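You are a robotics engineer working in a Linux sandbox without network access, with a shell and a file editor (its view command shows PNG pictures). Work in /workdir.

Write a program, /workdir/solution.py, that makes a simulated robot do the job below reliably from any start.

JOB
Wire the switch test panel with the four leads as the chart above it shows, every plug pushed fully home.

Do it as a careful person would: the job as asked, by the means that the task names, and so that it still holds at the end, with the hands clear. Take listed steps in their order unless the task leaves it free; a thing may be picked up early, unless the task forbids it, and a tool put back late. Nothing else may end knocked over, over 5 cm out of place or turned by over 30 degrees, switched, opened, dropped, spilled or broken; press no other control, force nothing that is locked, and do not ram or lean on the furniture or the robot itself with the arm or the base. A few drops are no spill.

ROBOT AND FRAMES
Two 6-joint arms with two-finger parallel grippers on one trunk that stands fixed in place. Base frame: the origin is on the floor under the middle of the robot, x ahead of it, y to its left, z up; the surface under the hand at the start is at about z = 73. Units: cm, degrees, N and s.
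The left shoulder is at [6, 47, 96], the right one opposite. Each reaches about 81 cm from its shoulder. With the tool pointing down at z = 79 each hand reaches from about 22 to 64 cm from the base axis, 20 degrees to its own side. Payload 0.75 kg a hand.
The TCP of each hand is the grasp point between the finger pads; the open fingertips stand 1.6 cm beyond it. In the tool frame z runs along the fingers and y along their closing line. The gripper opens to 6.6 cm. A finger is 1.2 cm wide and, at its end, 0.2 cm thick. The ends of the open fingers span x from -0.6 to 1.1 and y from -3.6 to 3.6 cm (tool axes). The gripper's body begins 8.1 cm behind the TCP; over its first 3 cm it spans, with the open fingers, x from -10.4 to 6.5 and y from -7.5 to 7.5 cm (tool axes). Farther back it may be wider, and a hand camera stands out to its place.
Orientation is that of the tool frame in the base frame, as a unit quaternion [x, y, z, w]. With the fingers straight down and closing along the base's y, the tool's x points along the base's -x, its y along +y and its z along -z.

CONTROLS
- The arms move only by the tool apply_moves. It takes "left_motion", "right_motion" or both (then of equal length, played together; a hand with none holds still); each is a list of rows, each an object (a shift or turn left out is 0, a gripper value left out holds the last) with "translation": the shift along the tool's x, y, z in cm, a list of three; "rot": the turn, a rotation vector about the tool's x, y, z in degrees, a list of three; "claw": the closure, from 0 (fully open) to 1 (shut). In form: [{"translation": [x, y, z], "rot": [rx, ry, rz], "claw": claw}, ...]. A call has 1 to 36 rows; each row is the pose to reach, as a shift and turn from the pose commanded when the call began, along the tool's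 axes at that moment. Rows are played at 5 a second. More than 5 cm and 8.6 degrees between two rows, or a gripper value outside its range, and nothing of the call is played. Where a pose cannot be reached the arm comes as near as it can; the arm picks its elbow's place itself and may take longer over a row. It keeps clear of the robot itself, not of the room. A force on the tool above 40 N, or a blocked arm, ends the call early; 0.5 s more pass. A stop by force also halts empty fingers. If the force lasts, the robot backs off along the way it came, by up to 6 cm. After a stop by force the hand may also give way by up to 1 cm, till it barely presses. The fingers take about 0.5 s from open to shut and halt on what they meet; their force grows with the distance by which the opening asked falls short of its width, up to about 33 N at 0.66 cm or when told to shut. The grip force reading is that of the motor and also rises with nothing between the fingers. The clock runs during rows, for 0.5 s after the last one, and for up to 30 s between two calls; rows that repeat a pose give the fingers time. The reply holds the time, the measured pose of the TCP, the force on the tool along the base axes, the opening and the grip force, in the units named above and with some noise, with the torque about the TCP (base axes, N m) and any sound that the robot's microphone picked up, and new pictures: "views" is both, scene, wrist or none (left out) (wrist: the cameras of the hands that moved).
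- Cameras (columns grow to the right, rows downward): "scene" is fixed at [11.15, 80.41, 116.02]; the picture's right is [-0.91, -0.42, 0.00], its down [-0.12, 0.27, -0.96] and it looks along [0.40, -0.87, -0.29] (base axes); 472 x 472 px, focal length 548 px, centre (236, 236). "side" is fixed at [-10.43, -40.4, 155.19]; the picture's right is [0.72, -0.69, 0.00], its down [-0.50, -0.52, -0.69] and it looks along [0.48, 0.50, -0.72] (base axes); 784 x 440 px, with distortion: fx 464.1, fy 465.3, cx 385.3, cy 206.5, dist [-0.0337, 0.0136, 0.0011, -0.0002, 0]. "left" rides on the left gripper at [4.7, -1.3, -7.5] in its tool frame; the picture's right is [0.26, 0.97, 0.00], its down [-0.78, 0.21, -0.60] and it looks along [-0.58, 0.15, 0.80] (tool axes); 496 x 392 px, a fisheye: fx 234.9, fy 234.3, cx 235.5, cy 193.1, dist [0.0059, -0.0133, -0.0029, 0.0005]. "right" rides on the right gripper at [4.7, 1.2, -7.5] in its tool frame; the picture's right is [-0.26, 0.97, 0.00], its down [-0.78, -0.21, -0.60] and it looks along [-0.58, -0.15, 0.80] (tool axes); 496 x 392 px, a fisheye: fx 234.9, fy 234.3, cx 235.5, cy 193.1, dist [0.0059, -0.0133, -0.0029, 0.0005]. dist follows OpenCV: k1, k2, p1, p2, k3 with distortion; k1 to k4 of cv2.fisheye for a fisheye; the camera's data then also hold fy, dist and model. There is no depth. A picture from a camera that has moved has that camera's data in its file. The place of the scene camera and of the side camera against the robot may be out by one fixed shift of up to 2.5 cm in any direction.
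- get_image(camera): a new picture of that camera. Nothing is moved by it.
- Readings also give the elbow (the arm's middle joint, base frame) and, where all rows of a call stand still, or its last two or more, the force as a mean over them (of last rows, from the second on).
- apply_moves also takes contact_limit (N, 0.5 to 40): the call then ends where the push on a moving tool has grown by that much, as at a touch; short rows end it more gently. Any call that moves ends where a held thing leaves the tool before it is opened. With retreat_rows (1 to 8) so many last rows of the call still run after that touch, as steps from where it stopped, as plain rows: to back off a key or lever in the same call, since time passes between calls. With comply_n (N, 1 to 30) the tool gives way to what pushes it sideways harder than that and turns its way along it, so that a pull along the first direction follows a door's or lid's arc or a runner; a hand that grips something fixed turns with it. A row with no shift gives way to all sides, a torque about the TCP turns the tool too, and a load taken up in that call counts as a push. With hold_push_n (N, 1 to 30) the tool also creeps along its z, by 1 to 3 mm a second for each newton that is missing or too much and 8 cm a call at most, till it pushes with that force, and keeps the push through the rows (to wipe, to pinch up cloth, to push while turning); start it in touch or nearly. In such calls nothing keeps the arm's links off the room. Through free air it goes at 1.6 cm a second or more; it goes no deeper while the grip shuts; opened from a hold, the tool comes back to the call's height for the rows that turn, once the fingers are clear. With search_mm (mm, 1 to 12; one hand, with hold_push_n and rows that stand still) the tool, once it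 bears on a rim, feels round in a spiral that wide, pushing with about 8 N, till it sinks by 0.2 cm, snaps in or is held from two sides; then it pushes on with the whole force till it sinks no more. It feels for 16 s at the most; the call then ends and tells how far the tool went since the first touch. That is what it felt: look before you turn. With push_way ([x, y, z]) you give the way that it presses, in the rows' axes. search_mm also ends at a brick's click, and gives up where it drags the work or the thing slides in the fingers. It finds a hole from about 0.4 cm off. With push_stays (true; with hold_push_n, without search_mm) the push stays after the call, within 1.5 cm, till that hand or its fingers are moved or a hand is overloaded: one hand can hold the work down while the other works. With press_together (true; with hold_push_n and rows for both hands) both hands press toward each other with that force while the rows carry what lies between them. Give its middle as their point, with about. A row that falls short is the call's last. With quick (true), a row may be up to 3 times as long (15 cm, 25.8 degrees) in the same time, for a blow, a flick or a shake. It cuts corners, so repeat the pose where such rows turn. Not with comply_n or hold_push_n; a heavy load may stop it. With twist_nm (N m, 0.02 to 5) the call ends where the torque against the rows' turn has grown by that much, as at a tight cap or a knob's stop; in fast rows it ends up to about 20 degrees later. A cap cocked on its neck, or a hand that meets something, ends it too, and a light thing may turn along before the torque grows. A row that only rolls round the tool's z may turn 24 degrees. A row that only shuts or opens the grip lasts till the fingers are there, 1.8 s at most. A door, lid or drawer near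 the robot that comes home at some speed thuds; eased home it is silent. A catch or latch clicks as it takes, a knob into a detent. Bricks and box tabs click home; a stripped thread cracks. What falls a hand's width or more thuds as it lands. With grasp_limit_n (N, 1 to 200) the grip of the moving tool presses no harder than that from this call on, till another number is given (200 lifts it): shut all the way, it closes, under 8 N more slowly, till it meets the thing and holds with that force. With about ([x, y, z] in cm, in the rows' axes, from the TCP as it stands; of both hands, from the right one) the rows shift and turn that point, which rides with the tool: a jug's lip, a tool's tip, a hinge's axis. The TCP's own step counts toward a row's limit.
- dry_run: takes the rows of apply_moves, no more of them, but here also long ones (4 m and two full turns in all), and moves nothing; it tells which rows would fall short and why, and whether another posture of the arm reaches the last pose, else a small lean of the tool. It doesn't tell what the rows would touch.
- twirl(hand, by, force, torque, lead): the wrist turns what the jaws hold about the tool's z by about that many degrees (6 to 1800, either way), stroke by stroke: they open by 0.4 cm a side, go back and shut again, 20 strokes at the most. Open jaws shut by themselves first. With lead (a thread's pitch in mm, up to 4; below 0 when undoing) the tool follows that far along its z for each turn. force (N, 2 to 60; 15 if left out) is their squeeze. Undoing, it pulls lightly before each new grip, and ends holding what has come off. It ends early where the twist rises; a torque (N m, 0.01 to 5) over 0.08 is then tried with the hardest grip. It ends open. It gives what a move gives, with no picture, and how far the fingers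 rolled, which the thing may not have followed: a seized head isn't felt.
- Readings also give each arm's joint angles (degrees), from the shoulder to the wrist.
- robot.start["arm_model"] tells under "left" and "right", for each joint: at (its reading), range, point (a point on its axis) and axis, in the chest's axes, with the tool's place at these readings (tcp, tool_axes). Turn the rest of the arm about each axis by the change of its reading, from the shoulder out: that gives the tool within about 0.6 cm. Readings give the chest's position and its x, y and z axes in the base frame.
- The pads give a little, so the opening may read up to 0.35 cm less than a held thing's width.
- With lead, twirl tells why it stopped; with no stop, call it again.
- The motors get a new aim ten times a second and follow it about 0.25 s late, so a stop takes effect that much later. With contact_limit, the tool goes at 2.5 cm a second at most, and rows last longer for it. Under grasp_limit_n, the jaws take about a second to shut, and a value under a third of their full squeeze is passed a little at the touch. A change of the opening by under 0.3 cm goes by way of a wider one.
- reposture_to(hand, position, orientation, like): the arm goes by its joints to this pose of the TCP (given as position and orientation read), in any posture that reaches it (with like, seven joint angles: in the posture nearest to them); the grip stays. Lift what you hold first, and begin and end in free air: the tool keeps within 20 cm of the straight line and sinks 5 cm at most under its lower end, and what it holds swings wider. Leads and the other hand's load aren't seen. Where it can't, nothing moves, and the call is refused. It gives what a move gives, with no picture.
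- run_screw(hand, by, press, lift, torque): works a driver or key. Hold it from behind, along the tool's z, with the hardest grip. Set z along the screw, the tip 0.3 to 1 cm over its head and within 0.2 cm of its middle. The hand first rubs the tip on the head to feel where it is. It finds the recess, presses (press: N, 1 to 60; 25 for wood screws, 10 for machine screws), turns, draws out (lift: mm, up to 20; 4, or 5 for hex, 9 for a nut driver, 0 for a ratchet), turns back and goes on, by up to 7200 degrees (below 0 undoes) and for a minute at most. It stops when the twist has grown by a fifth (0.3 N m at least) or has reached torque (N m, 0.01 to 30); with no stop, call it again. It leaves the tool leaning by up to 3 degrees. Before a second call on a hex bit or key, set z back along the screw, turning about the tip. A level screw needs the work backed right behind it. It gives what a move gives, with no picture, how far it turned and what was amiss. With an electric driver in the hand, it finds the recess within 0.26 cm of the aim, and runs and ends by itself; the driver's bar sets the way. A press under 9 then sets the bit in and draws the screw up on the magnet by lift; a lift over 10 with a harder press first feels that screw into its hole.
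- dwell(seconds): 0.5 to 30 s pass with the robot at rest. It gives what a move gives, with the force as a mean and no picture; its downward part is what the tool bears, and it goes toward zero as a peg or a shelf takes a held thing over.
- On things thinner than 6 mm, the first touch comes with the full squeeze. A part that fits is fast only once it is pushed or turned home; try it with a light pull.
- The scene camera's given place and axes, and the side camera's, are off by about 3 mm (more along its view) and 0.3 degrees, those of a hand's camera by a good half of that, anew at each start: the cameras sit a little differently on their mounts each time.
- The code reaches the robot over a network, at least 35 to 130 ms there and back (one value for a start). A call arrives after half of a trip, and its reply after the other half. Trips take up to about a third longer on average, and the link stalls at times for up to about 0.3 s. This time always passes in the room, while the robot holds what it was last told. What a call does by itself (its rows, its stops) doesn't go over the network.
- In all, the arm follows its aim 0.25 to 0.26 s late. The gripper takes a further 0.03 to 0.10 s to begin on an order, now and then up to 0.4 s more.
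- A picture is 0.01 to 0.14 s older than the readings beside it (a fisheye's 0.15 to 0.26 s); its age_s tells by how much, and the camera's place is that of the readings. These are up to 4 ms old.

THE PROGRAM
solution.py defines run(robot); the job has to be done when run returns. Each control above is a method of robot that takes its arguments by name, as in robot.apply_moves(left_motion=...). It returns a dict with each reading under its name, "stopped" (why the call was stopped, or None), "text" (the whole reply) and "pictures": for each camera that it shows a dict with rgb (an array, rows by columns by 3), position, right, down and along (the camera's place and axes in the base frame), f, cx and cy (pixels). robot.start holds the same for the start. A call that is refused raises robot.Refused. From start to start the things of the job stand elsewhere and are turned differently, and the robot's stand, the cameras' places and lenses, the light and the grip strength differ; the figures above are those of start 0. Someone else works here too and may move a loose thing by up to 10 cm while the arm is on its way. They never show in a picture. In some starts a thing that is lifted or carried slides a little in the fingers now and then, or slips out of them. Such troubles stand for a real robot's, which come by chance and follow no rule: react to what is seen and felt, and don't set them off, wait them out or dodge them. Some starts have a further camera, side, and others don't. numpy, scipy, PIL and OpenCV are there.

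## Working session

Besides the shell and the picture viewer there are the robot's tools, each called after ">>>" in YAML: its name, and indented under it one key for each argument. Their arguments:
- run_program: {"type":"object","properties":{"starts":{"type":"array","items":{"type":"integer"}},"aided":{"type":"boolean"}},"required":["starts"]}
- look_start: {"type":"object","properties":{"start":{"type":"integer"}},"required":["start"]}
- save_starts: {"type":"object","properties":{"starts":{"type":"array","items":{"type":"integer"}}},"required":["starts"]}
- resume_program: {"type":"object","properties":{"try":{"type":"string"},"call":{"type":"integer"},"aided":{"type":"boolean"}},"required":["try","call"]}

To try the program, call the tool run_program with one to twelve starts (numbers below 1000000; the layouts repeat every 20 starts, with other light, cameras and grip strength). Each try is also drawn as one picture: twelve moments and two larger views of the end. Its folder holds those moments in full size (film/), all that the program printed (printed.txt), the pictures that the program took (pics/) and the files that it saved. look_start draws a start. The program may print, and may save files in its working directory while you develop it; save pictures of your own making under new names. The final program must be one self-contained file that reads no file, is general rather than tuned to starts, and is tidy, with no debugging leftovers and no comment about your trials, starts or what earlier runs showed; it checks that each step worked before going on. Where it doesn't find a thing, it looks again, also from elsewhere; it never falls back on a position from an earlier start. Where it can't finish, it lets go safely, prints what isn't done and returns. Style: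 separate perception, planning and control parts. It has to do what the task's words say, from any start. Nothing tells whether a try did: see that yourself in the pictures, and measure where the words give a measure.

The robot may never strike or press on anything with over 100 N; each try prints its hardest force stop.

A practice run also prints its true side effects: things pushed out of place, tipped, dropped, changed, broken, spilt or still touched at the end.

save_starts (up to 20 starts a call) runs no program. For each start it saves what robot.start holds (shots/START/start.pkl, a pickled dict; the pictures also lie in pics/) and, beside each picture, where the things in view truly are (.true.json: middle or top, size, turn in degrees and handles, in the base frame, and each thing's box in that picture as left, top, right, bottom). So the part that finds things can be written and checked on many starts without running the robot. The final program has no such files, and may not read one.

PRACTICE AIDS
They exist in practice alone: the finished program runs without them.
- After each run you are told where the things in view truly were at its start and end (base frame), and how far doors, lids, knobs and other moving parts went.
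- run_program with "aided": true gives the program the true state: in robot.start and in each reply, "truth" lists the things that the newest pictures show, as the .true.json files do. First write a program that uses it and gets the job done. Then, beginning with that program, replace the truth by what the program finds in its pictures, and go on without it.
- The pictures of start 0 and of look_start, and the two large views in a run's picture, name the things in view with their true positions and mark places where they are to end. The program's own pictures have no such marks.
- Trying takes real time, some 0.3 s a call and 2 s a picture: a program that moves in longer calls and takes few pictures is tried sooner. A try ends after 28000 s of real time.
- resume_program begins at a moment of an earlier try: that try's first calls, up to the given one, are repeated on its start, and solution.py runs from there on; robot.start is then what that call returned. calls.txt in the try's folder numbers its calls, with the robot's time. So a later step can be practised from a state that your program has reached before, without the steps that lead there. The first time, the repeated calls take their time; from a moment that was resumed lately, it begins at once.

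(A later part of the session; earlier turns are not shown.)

```bash
cd /workdir && cat src/40_arm.py src/41_hand.py
```

```text
# ======================================================================================
# Control: one soft arm
# ======================================================================================

FULL_OPENING = 6.6
MOST_ROWS = 36
END_TOLERANCE = np.repeat([4.0, 10.0], 3)


class Setback(Exception):
    """A step didn't work out; the job looks afresh and goes on."""


# A fit that breaks down on an odd picture is a setback too.
SETBACKS = (Setback, ArithmeticError, LookupError, ValueError, cv2.error)


class Friction:
    """Each joint trails its command by a dead band; this learns the bands and leads the command by them."""

    # How the middle and the half width of each band grow with each cm that the wrist reaches out.
    BY_REACH = np.array([[0.0, 0.0], [-0.04, 0.019], [0.018, 0.0], [0.0, 0.0], [-0.012, 0.0], [0.0, 0.0]])

    def __init__(self, kinematics):
        self.kinematics = kinematics
        self.usual = np.array([[0.0, 0.14], [-0.48, 1.05], [0.05, 0.43], [0.0, 0.18], [-0.15, 0.2], [0.0, 0.15]])
        self.doubt = np.array([np.diag([0.15, 0.2 * half]) ** 2 for _, half in self.usual])

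    def band(self, q):
        """The middle and the half width of each joint's band at a posture."""
        reach = np.linalg.norm((self.kinematics.links(q)[1] - self.kinematics.shoulder)[:2])
        return (self.usual + self.BY_REACH * (reach - 45.0)).T

    def lead(self, q, lag, change):
        middle, half = self.band(q)
        wanted = np.clip(lag + 25.0 * change, middle - half, middle + half)
        return np.where(np.abs(change) > 0.004, wanted, lag)

    def learn(self, q, lag, way, distance):
        """Take in the lags after a free move; `way` is +1 or -1 for the joints that were sliding at its end."""
        middle, half = self.band(q)
        for joint, (usual, doubt) in enumerate(zip(self.usual, self.doubt)):
            doubt += np.diag([0.005, 0.0005]) ** 2 * (1.0 + distance) ** 2
            if way[joint]:
                effect = np.array([1.0, way[joint]])
                gain = doubt @ effect / (effect @ doubt @ effect + (0.15 if joint < 3 else 0.25) ** 2)
                usual += gain * (lag[joint] - middle[joint] - way[joint] * half[joint])
                usual[1] = max(usual[1], 0.05)
                doubt -= np.outer(gain, effect @ doubt)


class Arm:
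    """Sends rows to one arm and keeps track of its readings and of the pose last commanded."""

    def __init__(self, robot, side):
        self.robot, self.side = robot, side
        self.kinematics = Kinematics(robot.start["arm_model"][side], np.array(robot.start["chest position"]))
        self.friction = Friction(self.kinematics)
        self.take(robot.start)
        self.command = self.tool

    def take(self, reply):
        side = self.side
        self.reply = reply
        self.tool = Pose(reply[f"{side}_position"], Rotation.from_quat(reply[f"{side}_orientation"]).as_matrix())
        joints = np.array(reply[f"{side}_joint angles"])[USED_JOINTS]
        exact = self.kinematics.nearest(self.tool, joints)
        self.q = exact if exact is not None and np.abs(exact - joints).max() < 1.5 else joints
        self.opening = reply[f"{side}_width"]

    def send(self, poses, opening=None, **options):
        """Play commanded poses as one call.  True if all of them were played."""
        rows = []
        for pose in in_short_steps(self.command, poses):
            step = self.command.step_to(pose)
            rows.append({"translation": step[:3].tolist(), "rot": step[3:].tolist()})
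            if opening is not None:
                rows[-1]["claw"] = float(np.clip(1.0 - opening / FULL_OPENING, 0.0, 1.0))
        try:
            self.take(self.robot.apply_moves(**{f"{self.side}_motion": rows}, **options))
        except self.robot.Refused as refusal:
            raise Setback(f"the {self.side} arm refused a move: {refusal}") from refusal
        astray = "out of reach" in self.reply["text"] and np.linalg.norm(self.tool.step_to(poses[-1]) / END_TOLERANCE) > 1.0
        whole = not self.reply["stopped"] and not astray
        self.command = poses[-1] if whole else self.tool
        return whole

    def lag(self):
        commanded = self.kinematics.nearest(self.command, self.q)
        return np.zeros(6) if commanded is None else np.clip(commanded - self.q, -4.0, 4.0)

    def follow(self, path, pace=3.0, opening=None, **options):
        """Go through a list of postures at up to `pace` cm a row.  True if nothing stopped the arm."""
        start, before, lag = self.q, self.q, self.lag()
        slid, poses, last_q = np.zeros(6), [self.command], self.q
        for index, q in enumerate(path):
            change, before = q - before, q
            slid = np.where(slid * change < 0.0, 0.0, slid) + change
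            lag = self.friction.lead(q, lag, change)
            pose = self.kinematics.tool(q + lag)
            step = poses[-1].step_to(pose)
            if (index == len(path) - 1 or np.linalg.norm(step[:3]) > pace - 1.0 or np.linalg.norm(step[3:]) > 4.0
                    or np.abs(q - last_q).max() > 8.0):
                poses += in_short_steps(poses[-1], [pose], pace)
                last_q = q
        poses = poses[1:] + [poses[-1]] * 2
        for first in range(0, len(poses), MOST_ROWS):
            final = first + MOST_ROWS >= len(poses)
            if not self.send(poses[first:first + MOST_ROWS], opening, **(options if final else {})):
                return False
        moved = (np.abs(slid) > 0.3) & (np.abs(self.q - path[-1]) < 0.7 * np.abs(slid))
        self.friction.learn(self.q, self.lag(), np.sign(slid) * moved, np.linalg.norm((self.q - start)[:3]))
        return True

    def grip(self, opening, **options):
        return self.send([self.command] * 3, opening, **options)

    def relax(self):
        """Command the joints to where they are, so that they push on nothing."""
        self.send([self.kinematics.tool(self.q + self.friction.band(self.q)[0])] * 2)


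def in_short_steps(start, poses, pace=4.5):
    """The poses, with more between them where they are too far apart for one row."""
    rows = []
    for last, pose in zip([start] + poses, poses):
        step = last.step_to(pose)
        pieces = int(max(np.linalg.norm(step[:3]) / pace, np.linalg.norm(step[3:]) / 8.0)) + 1
        rows += [last.nudged(step * k / pieces) for k in range(1, pieces + 1)]
    return rows


class Creep:
    """Fine steps of an arm: each joint is led by the lag with which it last slid that way."""

    LEAST = np.array([0.04, 0.05, 0.06, 0.1, 0.1, 0.2])

    def __init__(self, arm):
        self.arm = arm
        middle, half = arm.friction.band(arm.q)
        lag = arm.lag()
        self.edges = np.array([np.minimum(middle - 0.9 * half, lag), np.maximum(middle + 0.9 * half, lag)])

    def lead(self, change):
        """The lags that make the joints slide by `change`; those that are to stay keep theirs."""
        return np.where(np.abs(change) > self.LEAST, self.edges[(change > 0.0).astype(int), np.arange(6)], self.arm.lag() - change)

    def step(self, q, **options):
        arm, change = self.arm, q - self.arm.q
        whole = arm.send([arm.kinematics.tool(q + self.lead(change))], **options)
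        ends = (change > 0.0).astype(int), np.arange(6)
        self.edges[ends] += 0.6 * (np.abs(change) > self.LEAST) * np.clip(arm.lag() - self.edges[ends], -0.6, 0.6)
        return whole


GRIPPED = (0.95, 1.42)


@dataclass
class Load:
    """A plug in the hand: its pose in the tool frame as it was taken and as it was last seen.

    `tether` is where its cable comes from, and `anchor` is the same if that end can't give way.
    """
    colour: str
    taken: Pose
    hold: Pose
    tether: np.ndarray = None
    anchor: np.ndarray = None
    by_cable: bool = False


class Hand(Arm):
    """An arm with its camera.  Its poses are true ones in the panel frame, kept right by what it sees."""

    def __init__(self, robot, side, scene):
        super().__init__(robot, side)
        self.scene, self.calibration, self.partner = scene, None, None
        self.first_view = View(robot.start["pictures"][side])
        self.mount = self.tool.inverse() @ self.first_view.reported
        self.residual, self.mat, self.view, self.fix = Pose(), None, None, None
        self.plug, self.load = None, None

    def model(self):
        model = self.calibration.model(self.side)
        model.tip = model.tip @ self.residual @ self.mount.inverse()
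        return model

    def pose(self):
        return self.model().tool(self.q)

    def held(self):
        return self.pose() @ self.load.hold

    def balls(self):
        return arm_balls(self.model(), self.q, hand_balls(self.opening))

    def picture(self):
        if self.side not in self.reply["pictures"]:
            self.send([self.command] * 2, views="wrist")
        self.view = View(self.reply["pictures"][self.side])
        mask_own_hand(self.view, self.mount, self.opening)
        return self.view

    def look(self):
        """Take the picture, place it against the panel, and bring the calibration and the load up to date."""
        view, calibration = self.picture(), self.calibration
        view.pose, covariance = calibration.predict(self.side, self.q)
        mask_balls(view, self.partner.balls() + [0.0, 0.0, 0.0, 0.8])
        if self.load is not None:
            mask_plug(view, view.pose @ self.mount.inverse() @ self.load.hold)
        self.fix = fit_camera(view, view.pose, 4.0 * covariance + spread(0.3, 0.7), self.scene.filled)
        self.residual = Pose()
        if self.fix.good():
            calibration.update(self.side, self.q, self.fix)
            expected = calibration.model(self.side).tool(self.q)
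            slack = spread(0.06, 0.15)
            step = slack @ np.linalg.solve(slack + self.fix.covariance, expected.step_to(self.fix.pose))
            self.residual = Pose().nudged(step)
        tool = self.pose()
        view.pose = tool @ self.mount
        mat = mat_colour(view)
        self.mat = self.mat if mat is None else mat
        view.maps = colour_maps(view, self.mat)
        if self.load is not None and not self.load.by_cable:
            seen = held_plug(view, self.mount, self.opening, self.load.colour, tool @ self.load.taken, tool @ self.load.hold)
            self.load.hold = tool.inverse() @ seen.pose
        return view

    def router(self, opening=None, laden=True):
        others = np.vstack([self.scene.balls(self.plug), self.partner.balls() + [0.0, 0.0, 0.0, 1.5]])
        load = (self.load.hold, self.load.anchor) if laden and self.load is not None else ()
        return Router(self.model(), others, opening or self.opening, *load)

    def check(self, whole):
        """Raise a setback unless the last call ran to its end with the load still in the fingers."""
        if self.load is not None and not self.load.by_cable and self.opening < GRIPPED[0]:
            raise Setback(f"the {self.load.colour} plug slipped out of the fingers")
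        if not whole:
            raise Setback(f"the {self.side} arm didn't get there ({self.reply['stopped'] or 'out of reach'})")

    def go(self, path, look, **options):
        if path is None:
            raise Setback(f"the {self.side} arm has no safe way")
        self.check(self.follow(path, **({"views": "wrist"} if look else {}), **options))
        return self.look() if look else None

    def travel(self, tool, like=None, opening=None, look=True):
        """Go to a pose through free air, in the posture nearest to `like` if that is given."""
        router = self.router(max(opening or 0.0, self.opening))
        goals = router.postures(tool, 2.0)
        if like is not None:
            goals = sorted(goals, key=lambda q: np.abs(q - like).sum())[:1]
        return self.go(router.far_way(self.q, goals), look, opening=opening, pace=3.5)

    def carry(self, goals):
        """Take the load to the first of some postures that it can be taken to; returns which one that was."""
        router, tether = self.router(), self.load.tether
        for index, goal in enumerate(goals):
            if path := router.far_way(self.q, [goal]) if tether is None else router.lofty_way(self.q, goal, tether):
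                self.go(path, look=True, pace=2.5)
                return index
        raise Setback(f"the {self.side} arm has no safe way for the {self.load.colour} plug")

    def slide(self, tool, look=True):
        """Go straight to a pose near the work."""
        return self.go(self.router(laden=False).close_way(self.q, tool, margin=-0.2), look, pace=2.0)

    def posture_for(self, tool, point):
        """The posture that brings a point of the tool frame to where `tool` has it; a slight turn is let be."""
        model = self.model()
        now = model.tool(self.q)
        twist = now.step_to(tool)[3:]
        turned = now.nudged(np.r_[0.0, 0.0, 0.0, twist * ramp(np.linalg.norm(twist), 0.8, 3.0)])
        q = model.nearest(turned.shifted(tool.out(point) - turned.out(point)), self.q)
        if q is None:
            raise Setback(f"the {self.side} arm can't reach that far")
        return q

    def settle(self, tool, tolerance):
        """Creep until the fingertips are within `tolerance` of where the pose has them, a few steps at most."""
        creep, tips = Creep(self), np.array([0.3, 0.0, 1.2])
        for _ in range(4):
            if np.linalg.norm(self.pose().out(tips) - tool.out(tips)) < tolerance:
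                break
            self.check(creep.step(self.posture_for(tool, tips)))
```

```bash
cd /workdir && cat src/42_handling.py src/50_job.py
```

```text
# ======================================================================================
# Control: taking, laying down and plugging in
# ======================================================================================

JOINT_STIFFNESS = np.array([130.0, 125.0, 220.0, 60.0, 120.0, 20.0])  # N m per radian
MOST_PUSH, MOST_PUSH_OUTSIDE, MOST_SIDE_PUSH, MOST_READ_FORCE = 19.0, 7.5, 6.0, 33.0
# Where the pin is tried against the socket's middle, one place after the other: (up, left).
PROBES = [(0.0, 0.0), (0.0, 0.0), (-0.22, 0.0), (0.22, 0.0), (0.0, 0.22), (0.0, -0.22), (-0.45, 0.0), (0.45, 0.0)]
PRESSING_HOLD = grip_pose(*PUSHING_GRIPS[0][:2]).inverse()


def follow_plug(view, colour, plug):
    """The plug's place from a new, nearer picture."""
    seen = fit_plug(view, view.maps[colour], plug.pose, plug.covariance + drift(0.07, 1.0))
    if fit_score(view, view.maps[colour], seen.pose) < 0.35:
        raise Setback(f"the {colour} plug is no longer where it was")
    return seen


def confirm_plug(views, colour, plug):
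    """The plug's place from the survey and the last picture, unless that shows it to have been moved."""
    view, image = views[-1], views[-1].maps[colour]
    plug = follow_plug(view, colour, joint_sighting(views, colour, plug.pose))
    fresh = plug_at(view, image, plug.middle)
    if fresh.score < fit_score(view, image, plug.pose) + 0.12:
        return plug
    if abs(wrap(fresh.yaw - plug.yaw)) > 15.0 or np.linalg.norm(fresh.middle - plug.middle) > 1.3:
        raise Setback(f"the {colour} plug has been moved")
    return fresh


def take(hand, move):
    """Pick a plug off the mat and lift it."""
    scene, grip, colour, plug = hand.scene, move.grip, move.colour, move.plug
    hand.plug = plug
    view = hand.travel(grip.on(plug).shifted(grip.rise), grip.hover, grip.opening)
    if view_weight(view, plug.pose) > 0.0 or not grip.by_cable:
        plug = confirm_plug(scene.views + [view], colour, plug)
    for shift, tolerance in ((0.3 * grip.rise, 0.15 * grip.opening - 0.1), (0.2 * UP, 0.3)):
        view = hand.slide(grip.on(plug).shifted(shift))
        plug = plug if grip.by_cable else follow_plug(view, colour, plug)
        hand.settle(grip.on(plug).shifted(shift if shift[2] > 1.0 else 0.0), tolerance)
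    hand.grip(0.0)
    if not grip.by_cable and not GRIPPED[0] < hand.opening < GRIPPED[1] + 0.5 * grip.fouled:
        raise Setback(f"the fingers closed to {hand.opening:.1f} cm on the {colour} plug")
    tool = hand.pose()
    hold = grip.tool.inverse() if grip.by_cable else squared(tool.inverse() @ resting(plug.pose))
    tether = next((end.out(CABLE_ROOT) for end in scene.ends(colour, without=move.plug) if not grip.by_cable), None)
    hand.load = Load(colour, hold, hold, tether, scene.anchor(colour), grip.by_cable)
    hand.slide(tool.shifted((0.4 if grip.by_cable else 0.7) * grip.rise))


def squared(hold):
    """A plug's pose in the tool frame once the pads have closed on its flanks."""
    along = unit(hold.R[:, 0] * [1.0, 0.0, 1.0])
    left = np.array([0.0, np.sign(hold.R[1, 1]), 0.0])
    axes = np.column_stack([along, left, np.cross(along, left)])
    return Pose(hold.out(PLUG_MIDDLE) * [1.0, 0.0, 1.0] - axes @ PLUG_MIDDLE, axes)


def let_go(hand, opening=RELEASING):
    hand.grip(opening)
    hand.load = None


def touching_mat(tool, hold):
    """The tool raised or lowered until the lowest corner of the plug or of the fingers is just off the mat."""
    corners = np.vstack([FINGER[0], hold.out(PLUG_BODY), hold.out(PLUG_PIN)])
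    return tool.shifted((0.1 - tool.out(corners)[:, 2].min()) * UP)


def lay_down(hand, spot):
    tool, router = spot @ hand.load.taken.inverse(), hand.router(RELEASING, laden=False)
    ways = [router.model.line(q, tool.shifted((3.5 if hand.load.by_cable else 5.0) * UP)) for q in router.postures(tool, 2.0)]
    hand.carry(sorted((way[-1] for way in ways if way), key=lambda q: np.abs(q - hand.q).sum()))
    hand.slide(touching_mat(tool, hand.load.hold), look=False)
    let_go(hand)
    hand.slide(hand.pose().shifted(6.0 * UP), look=False)


def line_up(hand, home):
    """Creep the held plug along the axis of the pose `home` until a picture shows its pin right before the hole."""
    creep, fresh = Creep(hand), False
    for steps in range(14):
        tip = hand.held().out(PIN_TIP)
        gap, miss = -tip[0], np.linalg.norm((tip - home.p)[1:])
        if fresh and 0.1 < gap < 0.65 and miss < 0.08 + 0.01 * steps:
            break
        goal = max(gap - 0.35, min(gap - 0.05, 0.45), 0.3)
        tool = home.shifted([-PIN_LENGTH - goal, 0.0, 0.0]) @ hand.load.hold.inverse()
        fresh = goal < 0.65
        hand.check(creep.step(hand.posture_for(tool, hand.load.hold.out(PIN_TIP)), **({"views": "wrist"} if fresh else {})))
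        if fresh:
            hand.look()
    return creep


def push(hand, home, creep):
    """Push the held plug along the axis of the pose `home`, in short steps.  True if it was heard to snap in.

    The joints are led by their friction and by the force that they are to give.  That grows while the plug
    lags; inside the hole it also keeps the hand on its line, for the plug would jam if it swung in the fingers.
    """
    model, hold = hand.model(), hand.load.hold

    def tip():
        return (model.tool(hand.q) @ hold).out(PIN_TIP)

    start, first = model.tool(hand.q), tip()
    ahead = hand.posture_for(start.shifted([0.3, 0.0, 0.0]), np.zeros(3)) - hand.q
    lag = creep.lead(ahead) + ahead * (np.abs(ahead) <= creep.LEAST)
    force, steer, line, snapped, stuck = np.zeros(3), np.zeros(3), first, False, 0
    for _ in range(50):
        depth = tip()[0]
        inside, stride = depth > 0.5, 0.25 if 0.3 < depth < 0.9 else 0.15
        q = model.nearest(start.shifted(np.r_[depth + stride, home.p[1:]] - first + steer), hand.q)
        if q is None or depth > PIN_LENGTH + 1.0 or stuck > (6 if inside else 0):
            break
        give = np.degrees(np.degrees(force @ model.slopes(hand.q, tip()) / 100.0) / JOINT_STIFFNESS)
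        whole = hand.send([hand.kinematics.tool(q + lag + give)])
        if snapped:
            break
        snapped = "snap" in hand.reply["text"] and tip()[0] > 0.5
        strained = np.linalg.norm(hand.reply[f"{hand.side}_wrist_force"]) > MOST_READ_FORCE
        if not whole or hand.opening < GRIPPED[0] or snapped and strained:
            break
        most = force[0] if strained else MOST_PUSH if inside else MOST_PUSH_OUTSIDE
        wanted = force[0] + np.clip((depth + stride - tip()[0]) / 0.08, -2.0, 2.0) * (1.0 if inside else 0.7)
        force[0], stuck = np.clip(wanted, 0.0, most), stuck + (wanted > most)
        if inside:
            off = (line - tip())[1:]
            force[1:] += np.clip((off - np.clip(off, -0.04, 0.04)) / 0.07, -1.5, 1.5)
            force[1:] = np.clip(force[1:], -MOST_SIDE_PUSH, MOST_SIDE_PUSH)
        else:
            steer[1:] = np.clip(steer[1:] + 0.6 * (home.p - tip())[1:], -0.7, 0.7)
            line = tip()
    hand.relax()
    return snapped


def press_home(hand, colour, socket, roll, gap):
    """With the open hand near a plug that stands `gap` out of its socket: take hold of it and push."""
    tool = at_socket(socket, roll, -gap) @ PRESSING_HOLD.inverse()
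    hand.slide(tool)
    hand.settle(tool, 0.12)
    hand.grip(0.0)
    hand.load = Load(colour, PRESSING_HOLD, PRESSING_HOLD)
    hand.check(True)
    return push(hand, hand.held(), Creep(hand))


def leave(hand, socket, roll, home):
    """Let go of a plug in its socket and draw the hand away."""
    away = entry_poses(socket, roll)[2] @ hand.load.hold.inverse()
    (hand.scene.doubtful.discard if home else hand.scene.doubtful.add)(socket)
    let_go(hand)
    hand.slide(away, look=False)
    hand.scene.filled.add(socket)


def plug_in(hand, socket):
    """Carry the held plug to a socket, push it home and leave it there."""
    load = hand.load
    entries = socket_entries(hand.router(RELEASING, laden=False), load.hold, socket)
    entries.sort(key=lambda entry: entry[0] + np.abs(entry[2] - hand.q)[3:].sum() / 200.0)
    roll = entries[hand.carry([q for _, _, q in entries])][1]
    hand.scene.served.add(socket)
    for rise, aside in PROBES:
        slip = load.taken.step_to(load.hold)
        if np.linalg.norm(slip[:3]) > 0.9 or abs(slip[4]) > 14.0:
            raise Setback(f"the {load.colour} plug has slid in the fingers")
        home = at_socket(socket, roll, 0.0, rise, aside)
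        # A black plug is first shown to the camera against the bare panel under the socket.
        hand.slide(home @ Pose([-PIN_LENGTH - 1.4, 0.0, -0.8 * (load.colour == "black")]) @ load.hold.inverse())
        if push(hand, home, line_up(hand, home)):
            return leave(hand, socket, roll, True)
        hand.check(True)
        hand.look()
        if (gap := -hand.held().p[0]) < 0.55:
            let_go(hand)
            return leave(hand, socket, roll, press_home(hand, load.colour, socket, roll, max(gap, 0.0)))
    raise Setback(f"the {load.colour} plug didn't go in")


def push_again(hand, colour, socket, gap, entry):
    """Go to a plug that may not be home, and push it."""
    _, roll, q = entry
    hand.plug = None
    hand.travel(entry_poses(socket, roll)[2] @ PRESSING_HOLD.inverse(), q, RELEASING)
    press_home(hand, colour, socket, roll, gap)
    leave(hand, socket, roll, True)


def withdraw(hand):
    """Get a hand out from between the plugs, by the first straight way that is open."""
    back = -hand.pose().R[:, 2] * [1.0, 1.0, 0.0]
    for shift in (5.0 * UP + 3.0 * back, 5.0 * UP, [-4.0, 0.0, 4.0], [-4.0, 0.0, 0.5]):
        path = hand.router(laden=False).close_way(hand.q, hand.pose().shifted(shift))
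        if path is not None:
            return hand.follow(path, pace=2.0)
    return False


def put_back(hand, spot):
    """After a setback: lay what the hand still holds on the spot, or else on the mat below, and withdraw."""
    if hand.load is not None and hand.opening > 0.15:
        with contextlib.suppress(Setback):
            hand.slide(hand.pose().shifted([min(-4.0 - hand.held().out(PIN_TIP)[0], 0.0), 0.0, 0.0]), look=False)
            lay_down(hand, spot)
            return
    if hand.load is not None and hand.opening > 0.15 and hand.held().out(PIN_TIP)[0] < 0.0:
        path = hand.router(laden=False).close_way(hand.q, touching_mat(hand.pose(), hand.load.hold))
        if path is not None:
            hand.follow(path, pace=2.0)
    let_go(hand, max(hand.opening, RELEASING))
    if hand.pose().p[2] < 10.0:
        withdraw(hand)


# ======================================================================================
# The job
# ======================================================================================

# Places of the left hand, mirrored for the right one, as (x, y, z, yaw, tilt).
FIRST_LOOKS = [(30.0, 16.0, 97.0, 0.0, 28.0), (28.0, 8.0, 99.0, 0.0, 24.0), (28.0, 24.0, 97.0, -15.0, 28.0),
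               (32.0, 14.0, 101.0, 15.0, 20.0)]  # base frame
ASIDE = (27.0, 36.0, 99.0, 0.0, 10.0)  # base frame
POSTS = [(-24.0, 9.0, 20.0, 0.0, 18.0), (-20.0, 27.0, 22.0, 0.0, 24.0)]  # panel frame
MORE_POSTS = [(-19.0, 3.0, 15.0, -15.0, 25.0), (-17.0, 19.0, 16.0, 0.0, 8.0), (-25.0, 17.0, 18.0, 0.0, -10.0),
              (-18.0, 33.0, 18.0, 0.0, 10.0)]  # panel frame
MOST_ROUNDS, MOST_IDLE_ROUNDS, MOST_PUSHES = 60, 3, 3


def place_for(side, place):
    x, y, z, yaw, tilt = place
    way = 1.0 if side == "left" else -1.0
    return Pose([x, way * y, z], tool_axes(way * yaw, tilt))


class Job:
    def __init__(self, robot):
        self.scene, self.history, self.pushed_again = Scene(), [], []
        self.hands = {side: Hand(robot, side, self.scene) for side in SIDES}
        left, right = self.hands.values()
        left.partner, right.partner = right, left

    def find_panel(self):
        """Let each hand look until it sees the panel, and start the calibration from that."""
        fixes = {}
        for side, hand in self.hands.items():
            for place in FIRST_LOOKS:
                path = hand.kinematics.line(hand.q, place_for(side, place))
                if path is None or not hand.follow(path, opening=FULL_OPENING, views="wrist"):
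                    continue
                view = hand.picture()
                hand.mount, _ = fit_mount([hand.first_view, view], hand.mount, FULL_OPENING)
                mask_own_hand(view, hand.mount, FULL_OPENING)
                if fix := search_panel(view):
                    fixes[side] = fix
                    break
            else:
                raise Setback(f"the {side} hand's camera can't find the panel")
        calibration = Calibration({side: hand.kinematics for side, hand in self.hands.items()},
                                  {side: hand.mount for side, hand in self.hands.items()},
                                  self.hands["left"].view.reported @ fixes["left"].pose.inverse())
        for side, hand in self.hands.items():
            hand.calibration = calibration
            calibration.update(side, hand.q, fixes[side])
        self.scene.views = [hand.look() for hand in self.hands.values()]

    def visit(self, hand, tool, look=True):
        """Send an empty hand to a pose; if there is no way, it draws back and tries once more."""
        for _ in range(2):
            try:
                view = hand.travel(tool, opening=FULL_OPENING, look=look)
                self.scene.views += [view] * look
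                return
            except Setback:
                withdraw(hand)

    def step_aside(self, hand):
        tool = hand.model().base @ place_for(hand.side, ASIDE)
        if np.linalg.norm(hand.pose().p - tool.p) > 4.0:
            self.visit(hand, tool, look=False)

    def look_from(self, posts):
        """Each hand in turn visits those of the posts that it can reach."""
        for hand in sorted(self.hands.values(), key=lambda hand: hand.pose().p[2]):
            for post in posts:
                tool = place_for(hand.side, post)
                if hand.router(FULL_OPENING).can_stand(tool):
                    self.visit(hand, tool)
            self.step_aside(hand)

    def read_scene(self):
        """Work out from the pictures which sockets are filled and where the other plugs lie.  True if all add up."""
        scene = self.scene
        scene.wiring = scene.wiring or read_chart(scene.views)
        if scene.wiring is None:
            return False
        sure, scene.proud = True, {}
        for colour in COLOURS:
            for socket in scene.served.intersection(scene.wiring[colour]):
                seen, gap = seated_plug(scene.views, colour, socket) or (None, 0.0)
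                sure &= seen is not None and not 0.3 < seen < 0.8
                if seen is not None:
                    (scene.filled.add if seen > 0.55 else scene.filled.discard)(socket)
                if socket in scene.filled and (gap > 0.45 or socket in scene.doubtful):
                    scene.proud[socket] = max(gap, 0.0)
                    sure &= gap < 0.45
            count = len(scene.free_sockets(colour))
            scene.loose[colour] = locate_plugs(scene.views, colour, count, scene.loose[colour])
            sure &= sum(plug.score > 0.6 for plug in scene.loose[colour]) == count
        return sure

    def survey(self, thorough):
        """Bring the scene up to date, looking from more places if something is in doubt."""
        self.look_from(POSTS)
        if thorough or not self.read_scene():
            self.look_from(MORE_POSTS)
            self.read_scene()
        if self.scene.wiring is None:
            raise Setback("the chart can't be read")

    def planner(self):
        return Planner({side: hand.model() for side, hand in self.hands.items()}, self.scene, self.history)

    def make(self, move):
        scene, hand = self.scene, self.hands[move.grip.side]
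        self.history.append(move)
        for colour, sockets in scene.wiring.items():
            if move.grip.fouled and not scene.free_sockets(colour) and scene.in_loop(colour, move.plug.middle, 0.0):
                scene.doubtful.update(sockets)
        try:
            take(hand, move)
            if move.socket is None:
                lay_down(hand, move.spot)
            else:
                plug_in(hand, move.socket)
            move.worked = True
        except SETBACKS as setback:
            print(f"Trying again: {setback}.")
            if hand.reply["stopped"]:
                scene.doubtful.update(scene.filled)
            put_back(hand, flat(move.plug.pose))
        scene.loose[move.colour] = []

    def seat(self, socket):
        """Push a plug that may not be home, with the arm that reaches it best."""
        scene = self.scene
        colour = next(colour for colour in COLOURS if socket in scene.wiring[colour])
        self.pushed_again.append(socket)
        scene.filled.discard(socket)
        planner = self.planner()
        options = [(entry, hand) for side, hand in self.hands.items()
                   for entry in planner.entries_with(side, PRESSING_HOLD.inverse(), socket)]
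        if options:
            entry, hand = min(options, key=lambda option: option[0][0])
            try:
                push_again(hand, colour, socket, scene.proud[socket], entry)
            except SETBACKS as setback:
                print(f"Trying again: {setback}.")
                let_go(hand)
                withdraw(hand)
        scene.filled.add(socket)

    def advance(self, thorough):
        """Look, and do the next thing that is needed.  False if there was nothing that could be done."""
        if self.history:
            self.scene.views = []
        self.survey(thorough)
        if proud := [socket for socket in self.scene.proud if self.pushed_again.count(socket) < MOST_PUSHES]:
            self.seat(proud[0])
        elif move := self.planner().next_move():
            self.make(move)
        return bool(proud or move)

    def do(self):
        self.find_panel()
        idle = 0
        for _ in range(MOST_ROUNDS):
            try:
                idle = 0 if self.advance(thorough=idle > 0) else idle + 1
                if idle and len(self.scene.filled) == len(SOCKETS):
                    return
            except SETBACKS as setback:
                print(f"Trying again: {setback}.")
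                idle += 1
            if idle >= MOST_IDLE_ROUNDS:
                raise Setback("no way was found to the remaining plugs")
        raise Setback("too many tries were needed")

    def clear_hands(self):
        for hand in self.hands.values():
            if hand.calibration is not None:
                with contextlib.suppress(*SETBACKS):
                    if hand.load is not None:
                        put_back(hand, flat(hand.held()))
                    self.step_aside(hand)

    def unfinished(self):
        scene = self.scene
        if not scene.wiring:
            return ["no lead is plugged in"]
        return ([f"{len(scene.free_sockets(colour))} {colour} plug(s) not plugged in" for colour in COLOURS if scene.free_sockets(colour)]
                + [f"the plug in socket {socket + 1} from the left may not be fully home" for socket in scene.proud])


def run(robot):
    job = Job(robot)
    try:
        job.do()
    except SETBACKS as setback:
        print(f"Stopped: {setback}.")
    job.clear_hands()
    print("Not done: " + "; ".join(job.unfinished()) if job.unfinished() else "All four leads are plugged in as the chart shows.")
```

```bash
cd /workdir && cat src/21_plugs.py src/22_survey.py src/23_calibration.py
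```

```text
# ======================================================================================
# Perception: the plugs
# ======================================================================================

MAT_POINTS = np.array([(x, y, 0.0) for x in np.arange(-24.0, -0.9, 1.0) for y in np.arange(-32.0, 32.1, 1.0)])


def ramp(values, low, high):
    return np.clip((values - low) / (high - low), 0.0, 1.0)


def mat_colour(view):
    """The mat's colour in this picture, which stands for the light and the camera's cast; None if unseen."""
    pixels = view.pixels(MAT_POINTS)
    seen = sample(view.clear, pixels) > 0.99
    return np.median(sample(view.image, pixels[seen]), axis=0) if seen.sum() > 20 else None


def colour_maps(view, mat):
    """For each lead's colour, how much each pixel looks like it (0 to 1)."""
    light = cv2.GaussianBlur(view.image, (0, 0), 0.5) / mat.astype(np.float32) + 0.03
    total = light.sum(axis=2)
    red, green, blue = np.moveaxis(light / total[..., None], 2, 0)
    maps = {"red": ramp(red - green, 0.1, 0.42) * ramp(green - blue, 0.17, 0.1),
            "yellow": ramp(green - blue, 0.07, 0.2) * ramp(red - green, 0.34, 0.24),
            "blue": ramp(blue - red, 0.03, 0.17)}
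    small = np.where(view.clear > 0.0, np.clip(total * 40.0, 0.0, 255.0), 110.0).astype(np.uint8)[::4, ::4]
    around = cv2.resize(cv2.medianBlur(small, 21), total.shape[::-1]) / 40.0 + 0.05
    warmth = cv2.GaussianBlur(red - blue, (0, 0), 0.7)
    grey = ramp(warmth, 0.0, 0.07) * ramp(warmth, 0.18, 0.12)
    darkness = ramp(total / np.minimum(around, 3.6), 0.62 + 0.36 * grey, 0.32 + 0.3 * grey)
    maps["black"] = darkness * ramp(cv2.dilate(sum(maps.values()), np.ones((3, 3), np.uint8)), 0.7, 0.2)
    return {colour: image.astype(np.float32) for colour, image in maps.items()}


def plug_outline(view, plug):
    """Points of the plug frame on the outline of body and neck, their pixels and outward normals."""
    solids = (PLUG_BODY, PLUG_NECK, PLUG_TAIL, PLUG_PIN)
    corners = [view.pixels(plug.out(solid)) for solid in solids]
    hulls = [cv2.convexHull(c.astype(np.float32), returnPoints=False).ravel() for c in corners]
    rims = [c[hull] for c, hull in zip(corners, hulls)]
    edges = [np.roll(rim, -1, axis=0) - rim for rim in rims]
    outward = [unit(edge + 1e-9)[:, ::-1] * [1.0, -1.0] for edge in edges]
    points, normals = [], []
    for index, count in ((0, 48), (1, 14)):
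        ends = np.r_[0.0, np.cumsum(np.linalg.norm(edges[index], axis=1))]
        places = np.interp((np.arange(count) + 0.5) / count * ends[-1], ends, np.arange(len(ends)))
        first, share = places.astype(int), (places % 1.0)[:, None]
        rim = solids[index][hulls[index]]
        found = rim[first] * (1.0 - share) + np.roll(rim, -1, axis=0)[first] * share
        pixels, free = view.pixels(plug.out(found)), np.ones(count, bool)
        for other in set(range(len(solids))) - {index}:
            free &= ((pixels[:, None] - rims[other]) * outward[other]).sum(axis=2).max(axis=1) > 0.5
        points.append(found[free])
        normals.append(outward[index][first[free]])
    points = np.vstack(points)
    return points, view.pixels(plug.out(points)), np.vstack(normals)


def pixels_per_cm(view, point):
    return view.focal[0] / np.linalg.norm(point - view.pose.p)


def likeness(view, image, plug, shifts):
    """How well the plug's shape, moved by each of `shifts` (pixels), lies on a colour map."""
    points, pixels, normals = plug_outline(view, plug)
    margin = 0.8 + 0.15 * pixels_per_cm(view, plug.p)
    rim = pixels + shifts[:, None]
    inner, outer = rim - margin * normals, rim + margin * normals
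    clear = sample(view.clear, inner) * sample(view.clear, outer)
    fall = clear * (sample(image, inner) - sample(image, outer))
    axis = np.diff(view.pixels(plug.out([(-PLUG_LENGTH, 0.0, 0.0), (0.0, 0.0, 0.0)])), axis=0)[0]
    left = normals @ [-axis[1], axis[0]] > 0.0
    flanks = [fall[:, half].sum(axis=1) / (0.7 * clear[:, half].sum(axis=1) + 0.3 * half.sum() + 1e-6)
              for half in (left, ~left)]

    def cover(xs, ys=(0.0,)):
        places = plug.out([[(x, y, 0.0) for y in ys] for x in xs])
        at = view.pixels(places) + shifts[:, None, None]
        seen = sample(view.clear, at) * (places[..., 0] < -0.5)
        return (seen * sample(image, at) + 0.4 * (1.0 - seen)).max(axis=2).mean(axis=1)

    core = cover([-0.5, -1.1, -1.8, -2.5, -3.3, -3.8])
    cable = cover([-4.4, -4.9, -5.4, -5.9], [-0.4, -0.2, 0.0, 0.2, 0.4]) - cover([2.0, 2.4, 2.8], [-0.2, 0.0, 0.2])
    return 0.3 * np.minimum(*flanks) + 0.3 * np.mean(flanks, axis=0) + 0.25 * core + 0.15 * cable


def fit_score(view, image, plug):
    return float(likeness(view, image, plug, np.zeros((1, 2)))[0])


def shift_grid(reach, count):
    steps = np.linspace(-reach, reach, count)
    return np.array(list(itertools.product(steps, steps)))


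def lying_plug(middle, yaw):
    return Pose(middle - about_z(yaw) @ PLUG_MIDDLE, about_z(yaw))


def flat(plug):
    return lying_plug(np.r_[plug.out(PLUG_MIDDLE)[:2], PLUG_HALF], yaw_of(plug.R[:, 0]))


def resting(plug):
    """A lying plug's pose rid of the fit's noise: flat on the mat unless it clearly is propped up."""
    lift = max(plug.out(PLUG_MIDDLE)[2] - PLUG_HALF - 0.1, 0.0)
    pitch = -np.degrees(np.arcsin(plug.R[2, 0])) * ramp(lift, 0.05, 0.3)
    return flat(plug).shifted(lift * UP) @ Pose(PLUG_MIDDLE, about_y(pitch)) @ Pose(-PLUG_MIDDLE)


@dataclass
class Sighting:
    """A plug's pose, its covariance in the plug's own axes, and how well the picture bears it out."""
    pose: Pose
    covariance: np.ndarray
    score: float = 0.0

    @property
    def middle(self):
        return self.pose.out(PLUG_MIDDLE)

    @property
    def yaw(self):
        return yaw_of(self.pose.R[:, 0])


def fit_plug(view, image, guess, covariance, reaches=(0.45, 0.3, 0.2, 0.15)):
    """Refine a guessed plug pose, known to within `covariance`, on the edges of its colour map."""
    prior, step, scale = np.linalg.inv(covariance), np.zeros(6), pixels_per_cm(view, guess.p)
    for reach in reaches:
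        points, pixels, normals = plug_outline(view, guess.nudged(step))
        half = int(2.0 * max(reach * scale, 1.5)) + 4
        offsets = np.arange(-half, half + 1) / 2.0
        strip = pixels[:, None] + offsets[:, None] * normals[:, None]
        profile, clear = sample(image, strip), sample(view.clear, strip) > 0.99
        fall = (profile[:, :-6] - profile[:, 6:]) * (clear[:, :-6] & clear[:, 6:])
        best = 1 + np.argmax(fall[:, 1:-1] / (1.0 + 0.5 * (offsets[4:-4] / offsets[-4]) ** 2), axis=1)
        rows = np.arange(len(best))
        window = np.clip(best[:, None] + np.arange(-1, 7), 0, 2 * half - 1)
        drop = np.maximum(-np.diff(profile, axis=1) * (clear[:, 1:] & clear[:, :-1]), 0.0)[rows[:, None], window] + 1e-6
        edge = pixels + ((drop * (offsets[window] + 0.25)).sum(axis=1) / drop.sum(axis=1))[:, None] * normals
        strength = ramp(fall[rows, best], 0.15, 0.55)
        tolerance = 0.4 + 0.2 * reach * scale
        for _ in range(4):
            errors = np.array([((view.pixels(guess.nudged(step + 1e-3 * e).out(points)) - edge) * normals).sum(axis=1)
                               for e in np.vstack([np.zeros(6), np.eye(6)])])
            error, slope = errors[0], (errors[1:] - errors[0]).T / 1e-3
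            agreement = strength / (1.0 + (error / tolerance) ** 2)
            weight = agreement / (1.5 * tolerance) ** 2
            information = slope.T @ (weight[:, None] * slope) + prior
            step = step - np.linalg.solve(information, slope.T @ (weight * error) + prior @ step)
    seen = clear[:, half - 3] & clear[:, half + 3]
    return Sighting(guess.nudged(step), np.linalg.inv(information), agreement[seen].sum() / max(seen.sum(), 8))


def lying_spread(slide, yaw):
    """How a plug on the mat may differ from a guess: along and across the mat, and a little off it."""
    return np.diag([slide, slide, 0.2, 3.0, 4.0, yaw]) ** 2


def drift(cm, degrees):
    """What to add to a lying plug's covariance from one picture to the next."""
    return np.diag([cm, cm, 0.03, degrees, degrees, degrees]) ** 2


def plug_at(view, image, middle):
    """The lying plug that best explains a blob of colour."""
    centre, shifts = view.pixels(middle), shift_grid(1.0 * pixels_per_cm(view, middle), 9)
    trials = [(likeness(view, image, lying_plug(middle, yaw), shifts), yaw) for yaw in range(0, 360, 15)]
    scores, yaw = max(trials, key=lambda trial: trial[0].max())
    guess = lying_plug(view.on_level(centre + shifts[np.argmax(scores)], middle[2]), yaw)
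    sighting = fit_plug(view, image, guess, lying_spread(0.6, 15.0))
    sighting.score = fit_score(view, image, sighting.pose)
    return sighting


PLAN_CELL = 0.2
PLAN = np.stack(np.meshgrid(np.arange(-42.0, -0.3, PLAN_CELL), np.arange(-34.6, 48.0, PLAN_CELL), [PLUG_HALF],
                            indexing="ij"), axis=-1)[:, :, 0]


def find_plugs(view, image, most=5):
    """All plugs of one colour map that lie on the bench in front of the panel, the likeliest first."""
    pixels = view.pixels(PLAN)
    near = np.linalg.norm(PLAN - view.pose.p, axis=-1) < min(48.0, 3.2 * view.pose.p[2])
    plan = sample(image * view.clear, pixels) * near
    blobs = cv2.GaussianBlur(plan, (0, 0), 0.45 / PLAN_CELL) - cv2.GaussianBlur(plan, (0, 0), 2.0 / PLAN_CELL)
    blobs = cv2.GaussianBlur(blobs, (0, 0), 0.3 / PLAN_CELL)
    rows, columns = np.nonzero((blobs == ndimage.maximum_filter(blobs, int(2.2 / PLAN_CELL))) & (blobs > 0.27))
    order = np.argsort(-blobs[rows, columns])[:most]
    found = []
    for sighting in sorted((plug_at(view, image, middle) for middle in PLAN[rows, columns][order]), key=lambda s: -s.score):
        if sighting.score > 0.45 and all(np.linalg.norm(sighting.middle - other.middle) > 1.2 for other in found):
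            found.append(sighting)
    return found


# ======================================================================================
# Perception: what several pictures tell together
# ======================================================================================

PLUG_AXIS = np.array([(x, 0.0, 0.0) for x in np.arange(-PLUG_LENGTH - NECK_LENGTH, 0.1, 0.6)])
# The chart's inks as logarithms of their red, green and blue against its paper.
INKS = {"red": (-0.15, -1.25, -1.25), "yellow": (0.05, -0.1, -1.25), "blue": (-1.2, -0.75, -0.1), "black": (-1.4, -1.35, -1.3)}

SEATED_SPREAD = np.diag([0.4, 0.03, 0.03, 20.0, 2.0, 2.0]) ** 2
HELD_SPREAD = np.diag([0.25, 0.06, 0.25, 2.0, 4.0, 1.2]) ** 2
SLIDING_SPREAD = np.diag([0.15, 0.01, 0.01, 0.1, 0.2, 0.1]) ** 2


def read_chart(views):
    """For each colour the two sockets under its dots on the chart; None unless the pictures settle it."""
    core = np.array([(0.0, y, z) for y, z in shift_grid(0.3, 3)])
    rim = np.array([(0.0, 1.5 * np.cos(a), 1.5 * np.sin(a)) for a in np.radians(np.arange(0, 360, 20))])
    inks = np.array([INKS[colour] for colour in COLOURS])
    misfit, looks = np.zeros((len(SOCKETS), len(COLOURS))), np.zeros(len(SOCKETS))
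    for view, (index, dot) in itertools.product(views, enumerate(CHART_DOTS)):
        if sample(view.clear, view.pixels(dot + rim)).min() > 0.99:
            paper = np.percentile(sample(view.image, view.pixels(dot + rim)), 80, axis=0)
            ink = np.log((sample(view.image, view.pixels(dot + core)).mean(axis=0) + 3.0) / paper)
            misfit[index] += np.linalg.norm((ink - inks) - 0.6 * (ink - inks).mean(axis=1, keepdims=True), axis=1)
            looks[index] += 1
    colours = np.argmin(misfit, axis=1)
    wiring = {colour: np.nonzero(colours == k)[0].tolist() for k, colour in enumerate(COLOURS)}
    return wiring if looks.all() and all(len(pair) == 2 for pair in wiring.values()) else None


def view_weight(view, plug):
    """How much a picture can tell of a plug there: more when near, from above and in the clear."""
    share = sample(view.clear, view.pixels(plug.out(PLUG_AXIS))).mean()
    steepness = unit(view.pose.p - plug.p)[2]
    return float(ramp(share, 0.5, 1.0) * steepness * pixels_per_cm(view, plug.p) ** 2)


def joint_sighting(views, colour, plug):
    """Fit a lying plug to all the pictures that show its place, and score it on them."""
    weights = np.array([view_weight(view, plug) for view in views])
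    useful = [(weights[k], views[k]) for k in np.argsort(weights) if weights[k] > 0.15 * weights.max()]
    sighting = Sighting(plug, lying_spread(0.5, 10.0))
    for _, view in useful:
        sighting = fit_plug(view, view.maps[colour], sighting.pose, sighting.covariance + drift(0.1, 1.0))
    scores = [likeness(view, view.maps[colour], sighting.pose, shift_grid(0.2 * pixels_per_cm(view, plug.p), 3)).max()
              for _, view in useful]
    total = sum(weight for weight, _ in useful)
    sighting.score = float(np.dot(scores, [weight for weight, _ in useful]) / (total + 2.0))
    return sighting


def locate_plugs(views, colour, count, before):
    """Up to `count` lying plugs of a colour that the pictures agree on; `before` is where they were last seen."""
    found = [joint_sighting(views, colour, flat(plug.pose)) for plug in before]
    if len(found) == count and all(plug.score > 0.75 and np.linalg.norm(plug.middle - old.middle) < 0.5
                                   for plug, old in zip(found, before)):
        return found
    seeds = []
    for view in views:
        if colour not in view.plugs:
            view.plugs[colour] = find_plugs(view, view.maps[colour])
        for seed in view.plugs[colour]:
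            if all(np.linalg.norm(seed.middle - other.middle) > 0.5 or abs(wrap(seed.yaw - other.yaw)) > 15.0 for other in seeds):
                seeds.append(seed)
    trials = found + [joint_sighting(views, colour, lying_plug(seed.middle + shift * heading(seed.yaw), seed.yaw + flip))
                      for seed in seeds for flip, shift in ((0.0, 0.0), (180.0, -0.4))]
    found = []
    for trial in sorted(trials, key=lambda trial: -trial.score):
        if trial.score > 0.4 and not any(same_place(trial.pose, other.pose) for other in found):
            found.append(trial)
    return found[:count]


def same_place(a, b):
    """Whether two plugs would lie in each other."""
    gaps = np.linalg.norm(a.out(PLUG_AXIS[2:])[:, None] - b.out(PLUG_AXIS[2:]), axis=-1)
    return gaps.min() < 0.75


def plan_maps(views):
    """For each colour a map of the bench from above: how far the pictures agree that its lead lies there."""
    points = PLAN - 0.35 * UP
    totals, weights = dict.fromkeys(COLOURS, 0.0), 1e-9
    for view in views:
        pixels = view.pixels(points)
        weight = sample(view.clear, pixels) / np.linalg.norm(points - view.pose.p, axis=-1) ** 4
        totals = {colour: total + weight * sample(view.maps[colour], pixels) for colour, total in totals.items()}
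        weights = weights + weight
    return {colour: (total / weights).astype(np.float32) for colour, total in totals.items()}


def on_plan(plan, points):
    return sample(plan, (points - PLAN[0, 0])[..., 1::-1] / PLAN_CELL)


def trace_cable(plan, plug, length=13):
    """Poses along the cable behind a lying plug, one for each cm as far as the map shows it."""
    poses = [flat(plug) @ Pose(CABLE_ROOT)]
    behind = np.array([(x, 0.0, 0.0) for x in (-0.5, -1.0, -1.5, -2.0)])
    while len(poses) <= length:
        bends = [poses[-1] @ Pose(R=about_z(bend)) for bend in (0, -6, 6, -12, 12, -20, 20)]
        best = max(bends, key=lambda pose: on_plan(plan, pose.out(behind)).mean())
        if on_plan(plan, best.out(behind)).mean() < 0.15:
            break
        poses.append(best @ Pose(behind[1]))
    return poses[1:]


def strand(views, colours, points):
    """How surely a cable of one of the colours passes through each point: it must show there in every picture."""
    best = np.zeros(points.shape[:-1])
    for colour in colours:
        least, looks = np.ones(points.shape[:-1]), np.zeros(points.shape[:-1])
        for view in views:
            pixels = view.pixels(points)
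            seen = (sample(view.clear, pixels) > 0.99) & (np.linalg.norm(points - view.pose.p, axis=-1) < 42.0)
            if colour == "black":
                # The shaded foot of the panel looks much like the black cable.
                seen &= np.abs(view.on_level(pixels, 0.0)[..., 0] - 1.0) > 1.8
            widened = cv2.dilate(view.maps[colour], np.ones((3, 3), np.uint8))
            least = np.where(seen, np.minimum(least, sample(widened, pixels)), least)
            looks += seen
        best = np.maximum(best, least * (looks >= 2))
    return best


def seated_plug(views, colour, socket):
    """How well the pictures show a plug of that colour in a socket, and by how much it stands out of it."""
    guess = Pose(SOCKETS[socket])
    weights = np.array([view_weight(view, guess) for view in views])
    found = []
    for view, weight in zip(views, weights):
        if weight > 0.2 * weights.max():
            image = view.maps[colour]
            fits = [fit_plug(view, image, guess.shifted([-gap, 0.0, 0.0]), SEATED_SPREAD) for gap in (0.0, 0.7)]
            plug = max(fits, key=lambda fit: fit_score(view, image, fit.pose)).pose
            found.append((sample(image, view.pixels(plug.out(PLUG_AXIS[1:4]))).mean(), -plug.p[0], weight))
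    if not found:
        return None
    scores, gaps, weights = np.transpose(found)
    return float(np.average(scores, weights=weights)), float(np.average(gaps, weights=weights))


def held_plug(view, mount, opening, colour, taken, last):
    """The plug between the fingers, which may have slid or swung there since it was `taken` or `last` seen."""
    view = copy.copy(view)
    # Only the finger on the camera's side hides the plug, but a black plug doesn't stand out from the other one.
    mask_own_hand(view, mount, opening, 2, (1.0, -1.0) if colour == "black" else (np.sign(mount.p[1]),))
    glare = cv2.dilate((view.rgb.min(axis=2) > 200).astype(np.uint8), np.ones((5, 5), np.uint8))
    view.clear[glare > 0] = 0.0
    if colour == "black":
        # Nor does it from a socket's ring; with one behind its front edge, only a slide along the pin can be seen.
        mask_balls(view, np.column_stack([SOCKETS, np.full(len(SOCKETS), 0.85 * DOT_RADIUS)]))
        apart = np.linalg.norm(view.pixels(SOCKETS) - view.pixels(last.out(PLUG_HALF * UP)), axis=1).min()
        if apart < DOT_RADIUS * pixels_per_cm(view, last.p):
            return fit_plug(view, view.maps[colour], last, SLIDING_SPREAD)
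    near = fit_plug(view, view.maps[colour], taken, HELD_SPREAD)
    if near.score > 0.55:
        return near
    middle = Pose(PLUG_MIDDLE)
    slips = [taken @ middle.nudged([x, 0.0, z, 0.0, pitch, 0.0]) @ middle.inverse()
             for x in (-0.6, 0.0, 0.6) for z in (-0.45, 0.0, 0.45) for pitch in (-12.0, 0.0, 12.0)]
    far = max((fit_plug(view, view.maps[colour], pose, HELD_SPREAD) for pose in slips),
              key=lambda fit: fit.score - 0.04 * np.linalg.norm(taken.step_to(fit.pose) / np.sqrt(np.diag(HELD_SPREAD))))
    return far if far.score > near.score + 0.15 else near


class Calibration:
    """A Kalman filter for the panel's place and, for each arm, its joints' errors and its camera's seat."""

    def __init__(self, kinematics, mounts, panel):
        self.kinematics, self.mounts = kinematics, mounts
        self.state = np.r_[panel.p, yaw_of(panel.R[:, 0]), np.zeros(24)]
        arm = [1.5, 1.0, 1.0, 3.0, 3.0, 3.0, 0.25, 0.25, 0.25, 0.4, 0.4, 0.4]
        self.covariance = np.diag(np.r_[4.0, 4.0, 3.0, 8.0, arm, arm] ** 2.0)
        self.last_q = {}

    @staticmethod
    def part(side):
        return 4 + 12 * SIDES.index(side) + np.arange(12)

    def model(self, side, state=None):
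        """Kinematics whose tool is the side's camera, in the panel frame."""
        state = self.state if state is None else state
        own = state[self.part(side)]
        base = Pose(state[:3], about_z(state[3])).inverse()
        return self.kinematics[side].placed(base, own[:6], self.mounts[side].nudged(own[6:]))

    def expect(self, side, q):
        """The camera's pose at a posture, and its slopes by the state."""
        pose = self.model(side).tool(q)
        slope = np.zeros((6, len(self.state)))
        for index in np.r_[np.arange(4), self.part(side)]:
            state = self.state + 1e-3 * np.eye(len(self.state))[index]
            slope[:, index] = pose.step_to(self.model(side, state).tool(q)) / 1e-3
        return pose, slope

    def predict(self, side, q):
        """The camera's pose at a new posture and its covariance.  Play in the joints shifts as they turn."""
        joints = self.part(side)[:6]
        travel = np.abs(q - self.last_q.get(side, q))
        self.covariance[joints, joints] += travel * [2e-4, 4e-4, 4e-4, 2e-3, 2e-3, 2e-3]
        self.last_q[side] = q
        pose, slope = self.expect(side, q)
        return pose, slope @ self.covariance @ slope.T

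    def update(self, side, q, fix):
        prior = self.state
        for _ in range(3):
            pose, slope = self.expect(side, q)
            noise = fix.covariance + spread(0.06, 0.15)
            gain = self.covariance @ slope.T @ np.linalg.inv(slope @ self.covariance @ slope.T + noise)
            self.state = prior + gain @ (pose.step_to(fix.pose) + slope @ (self.state - prior))
        self.covariance = self.covariance - gain @ slope @ self.covariance
```

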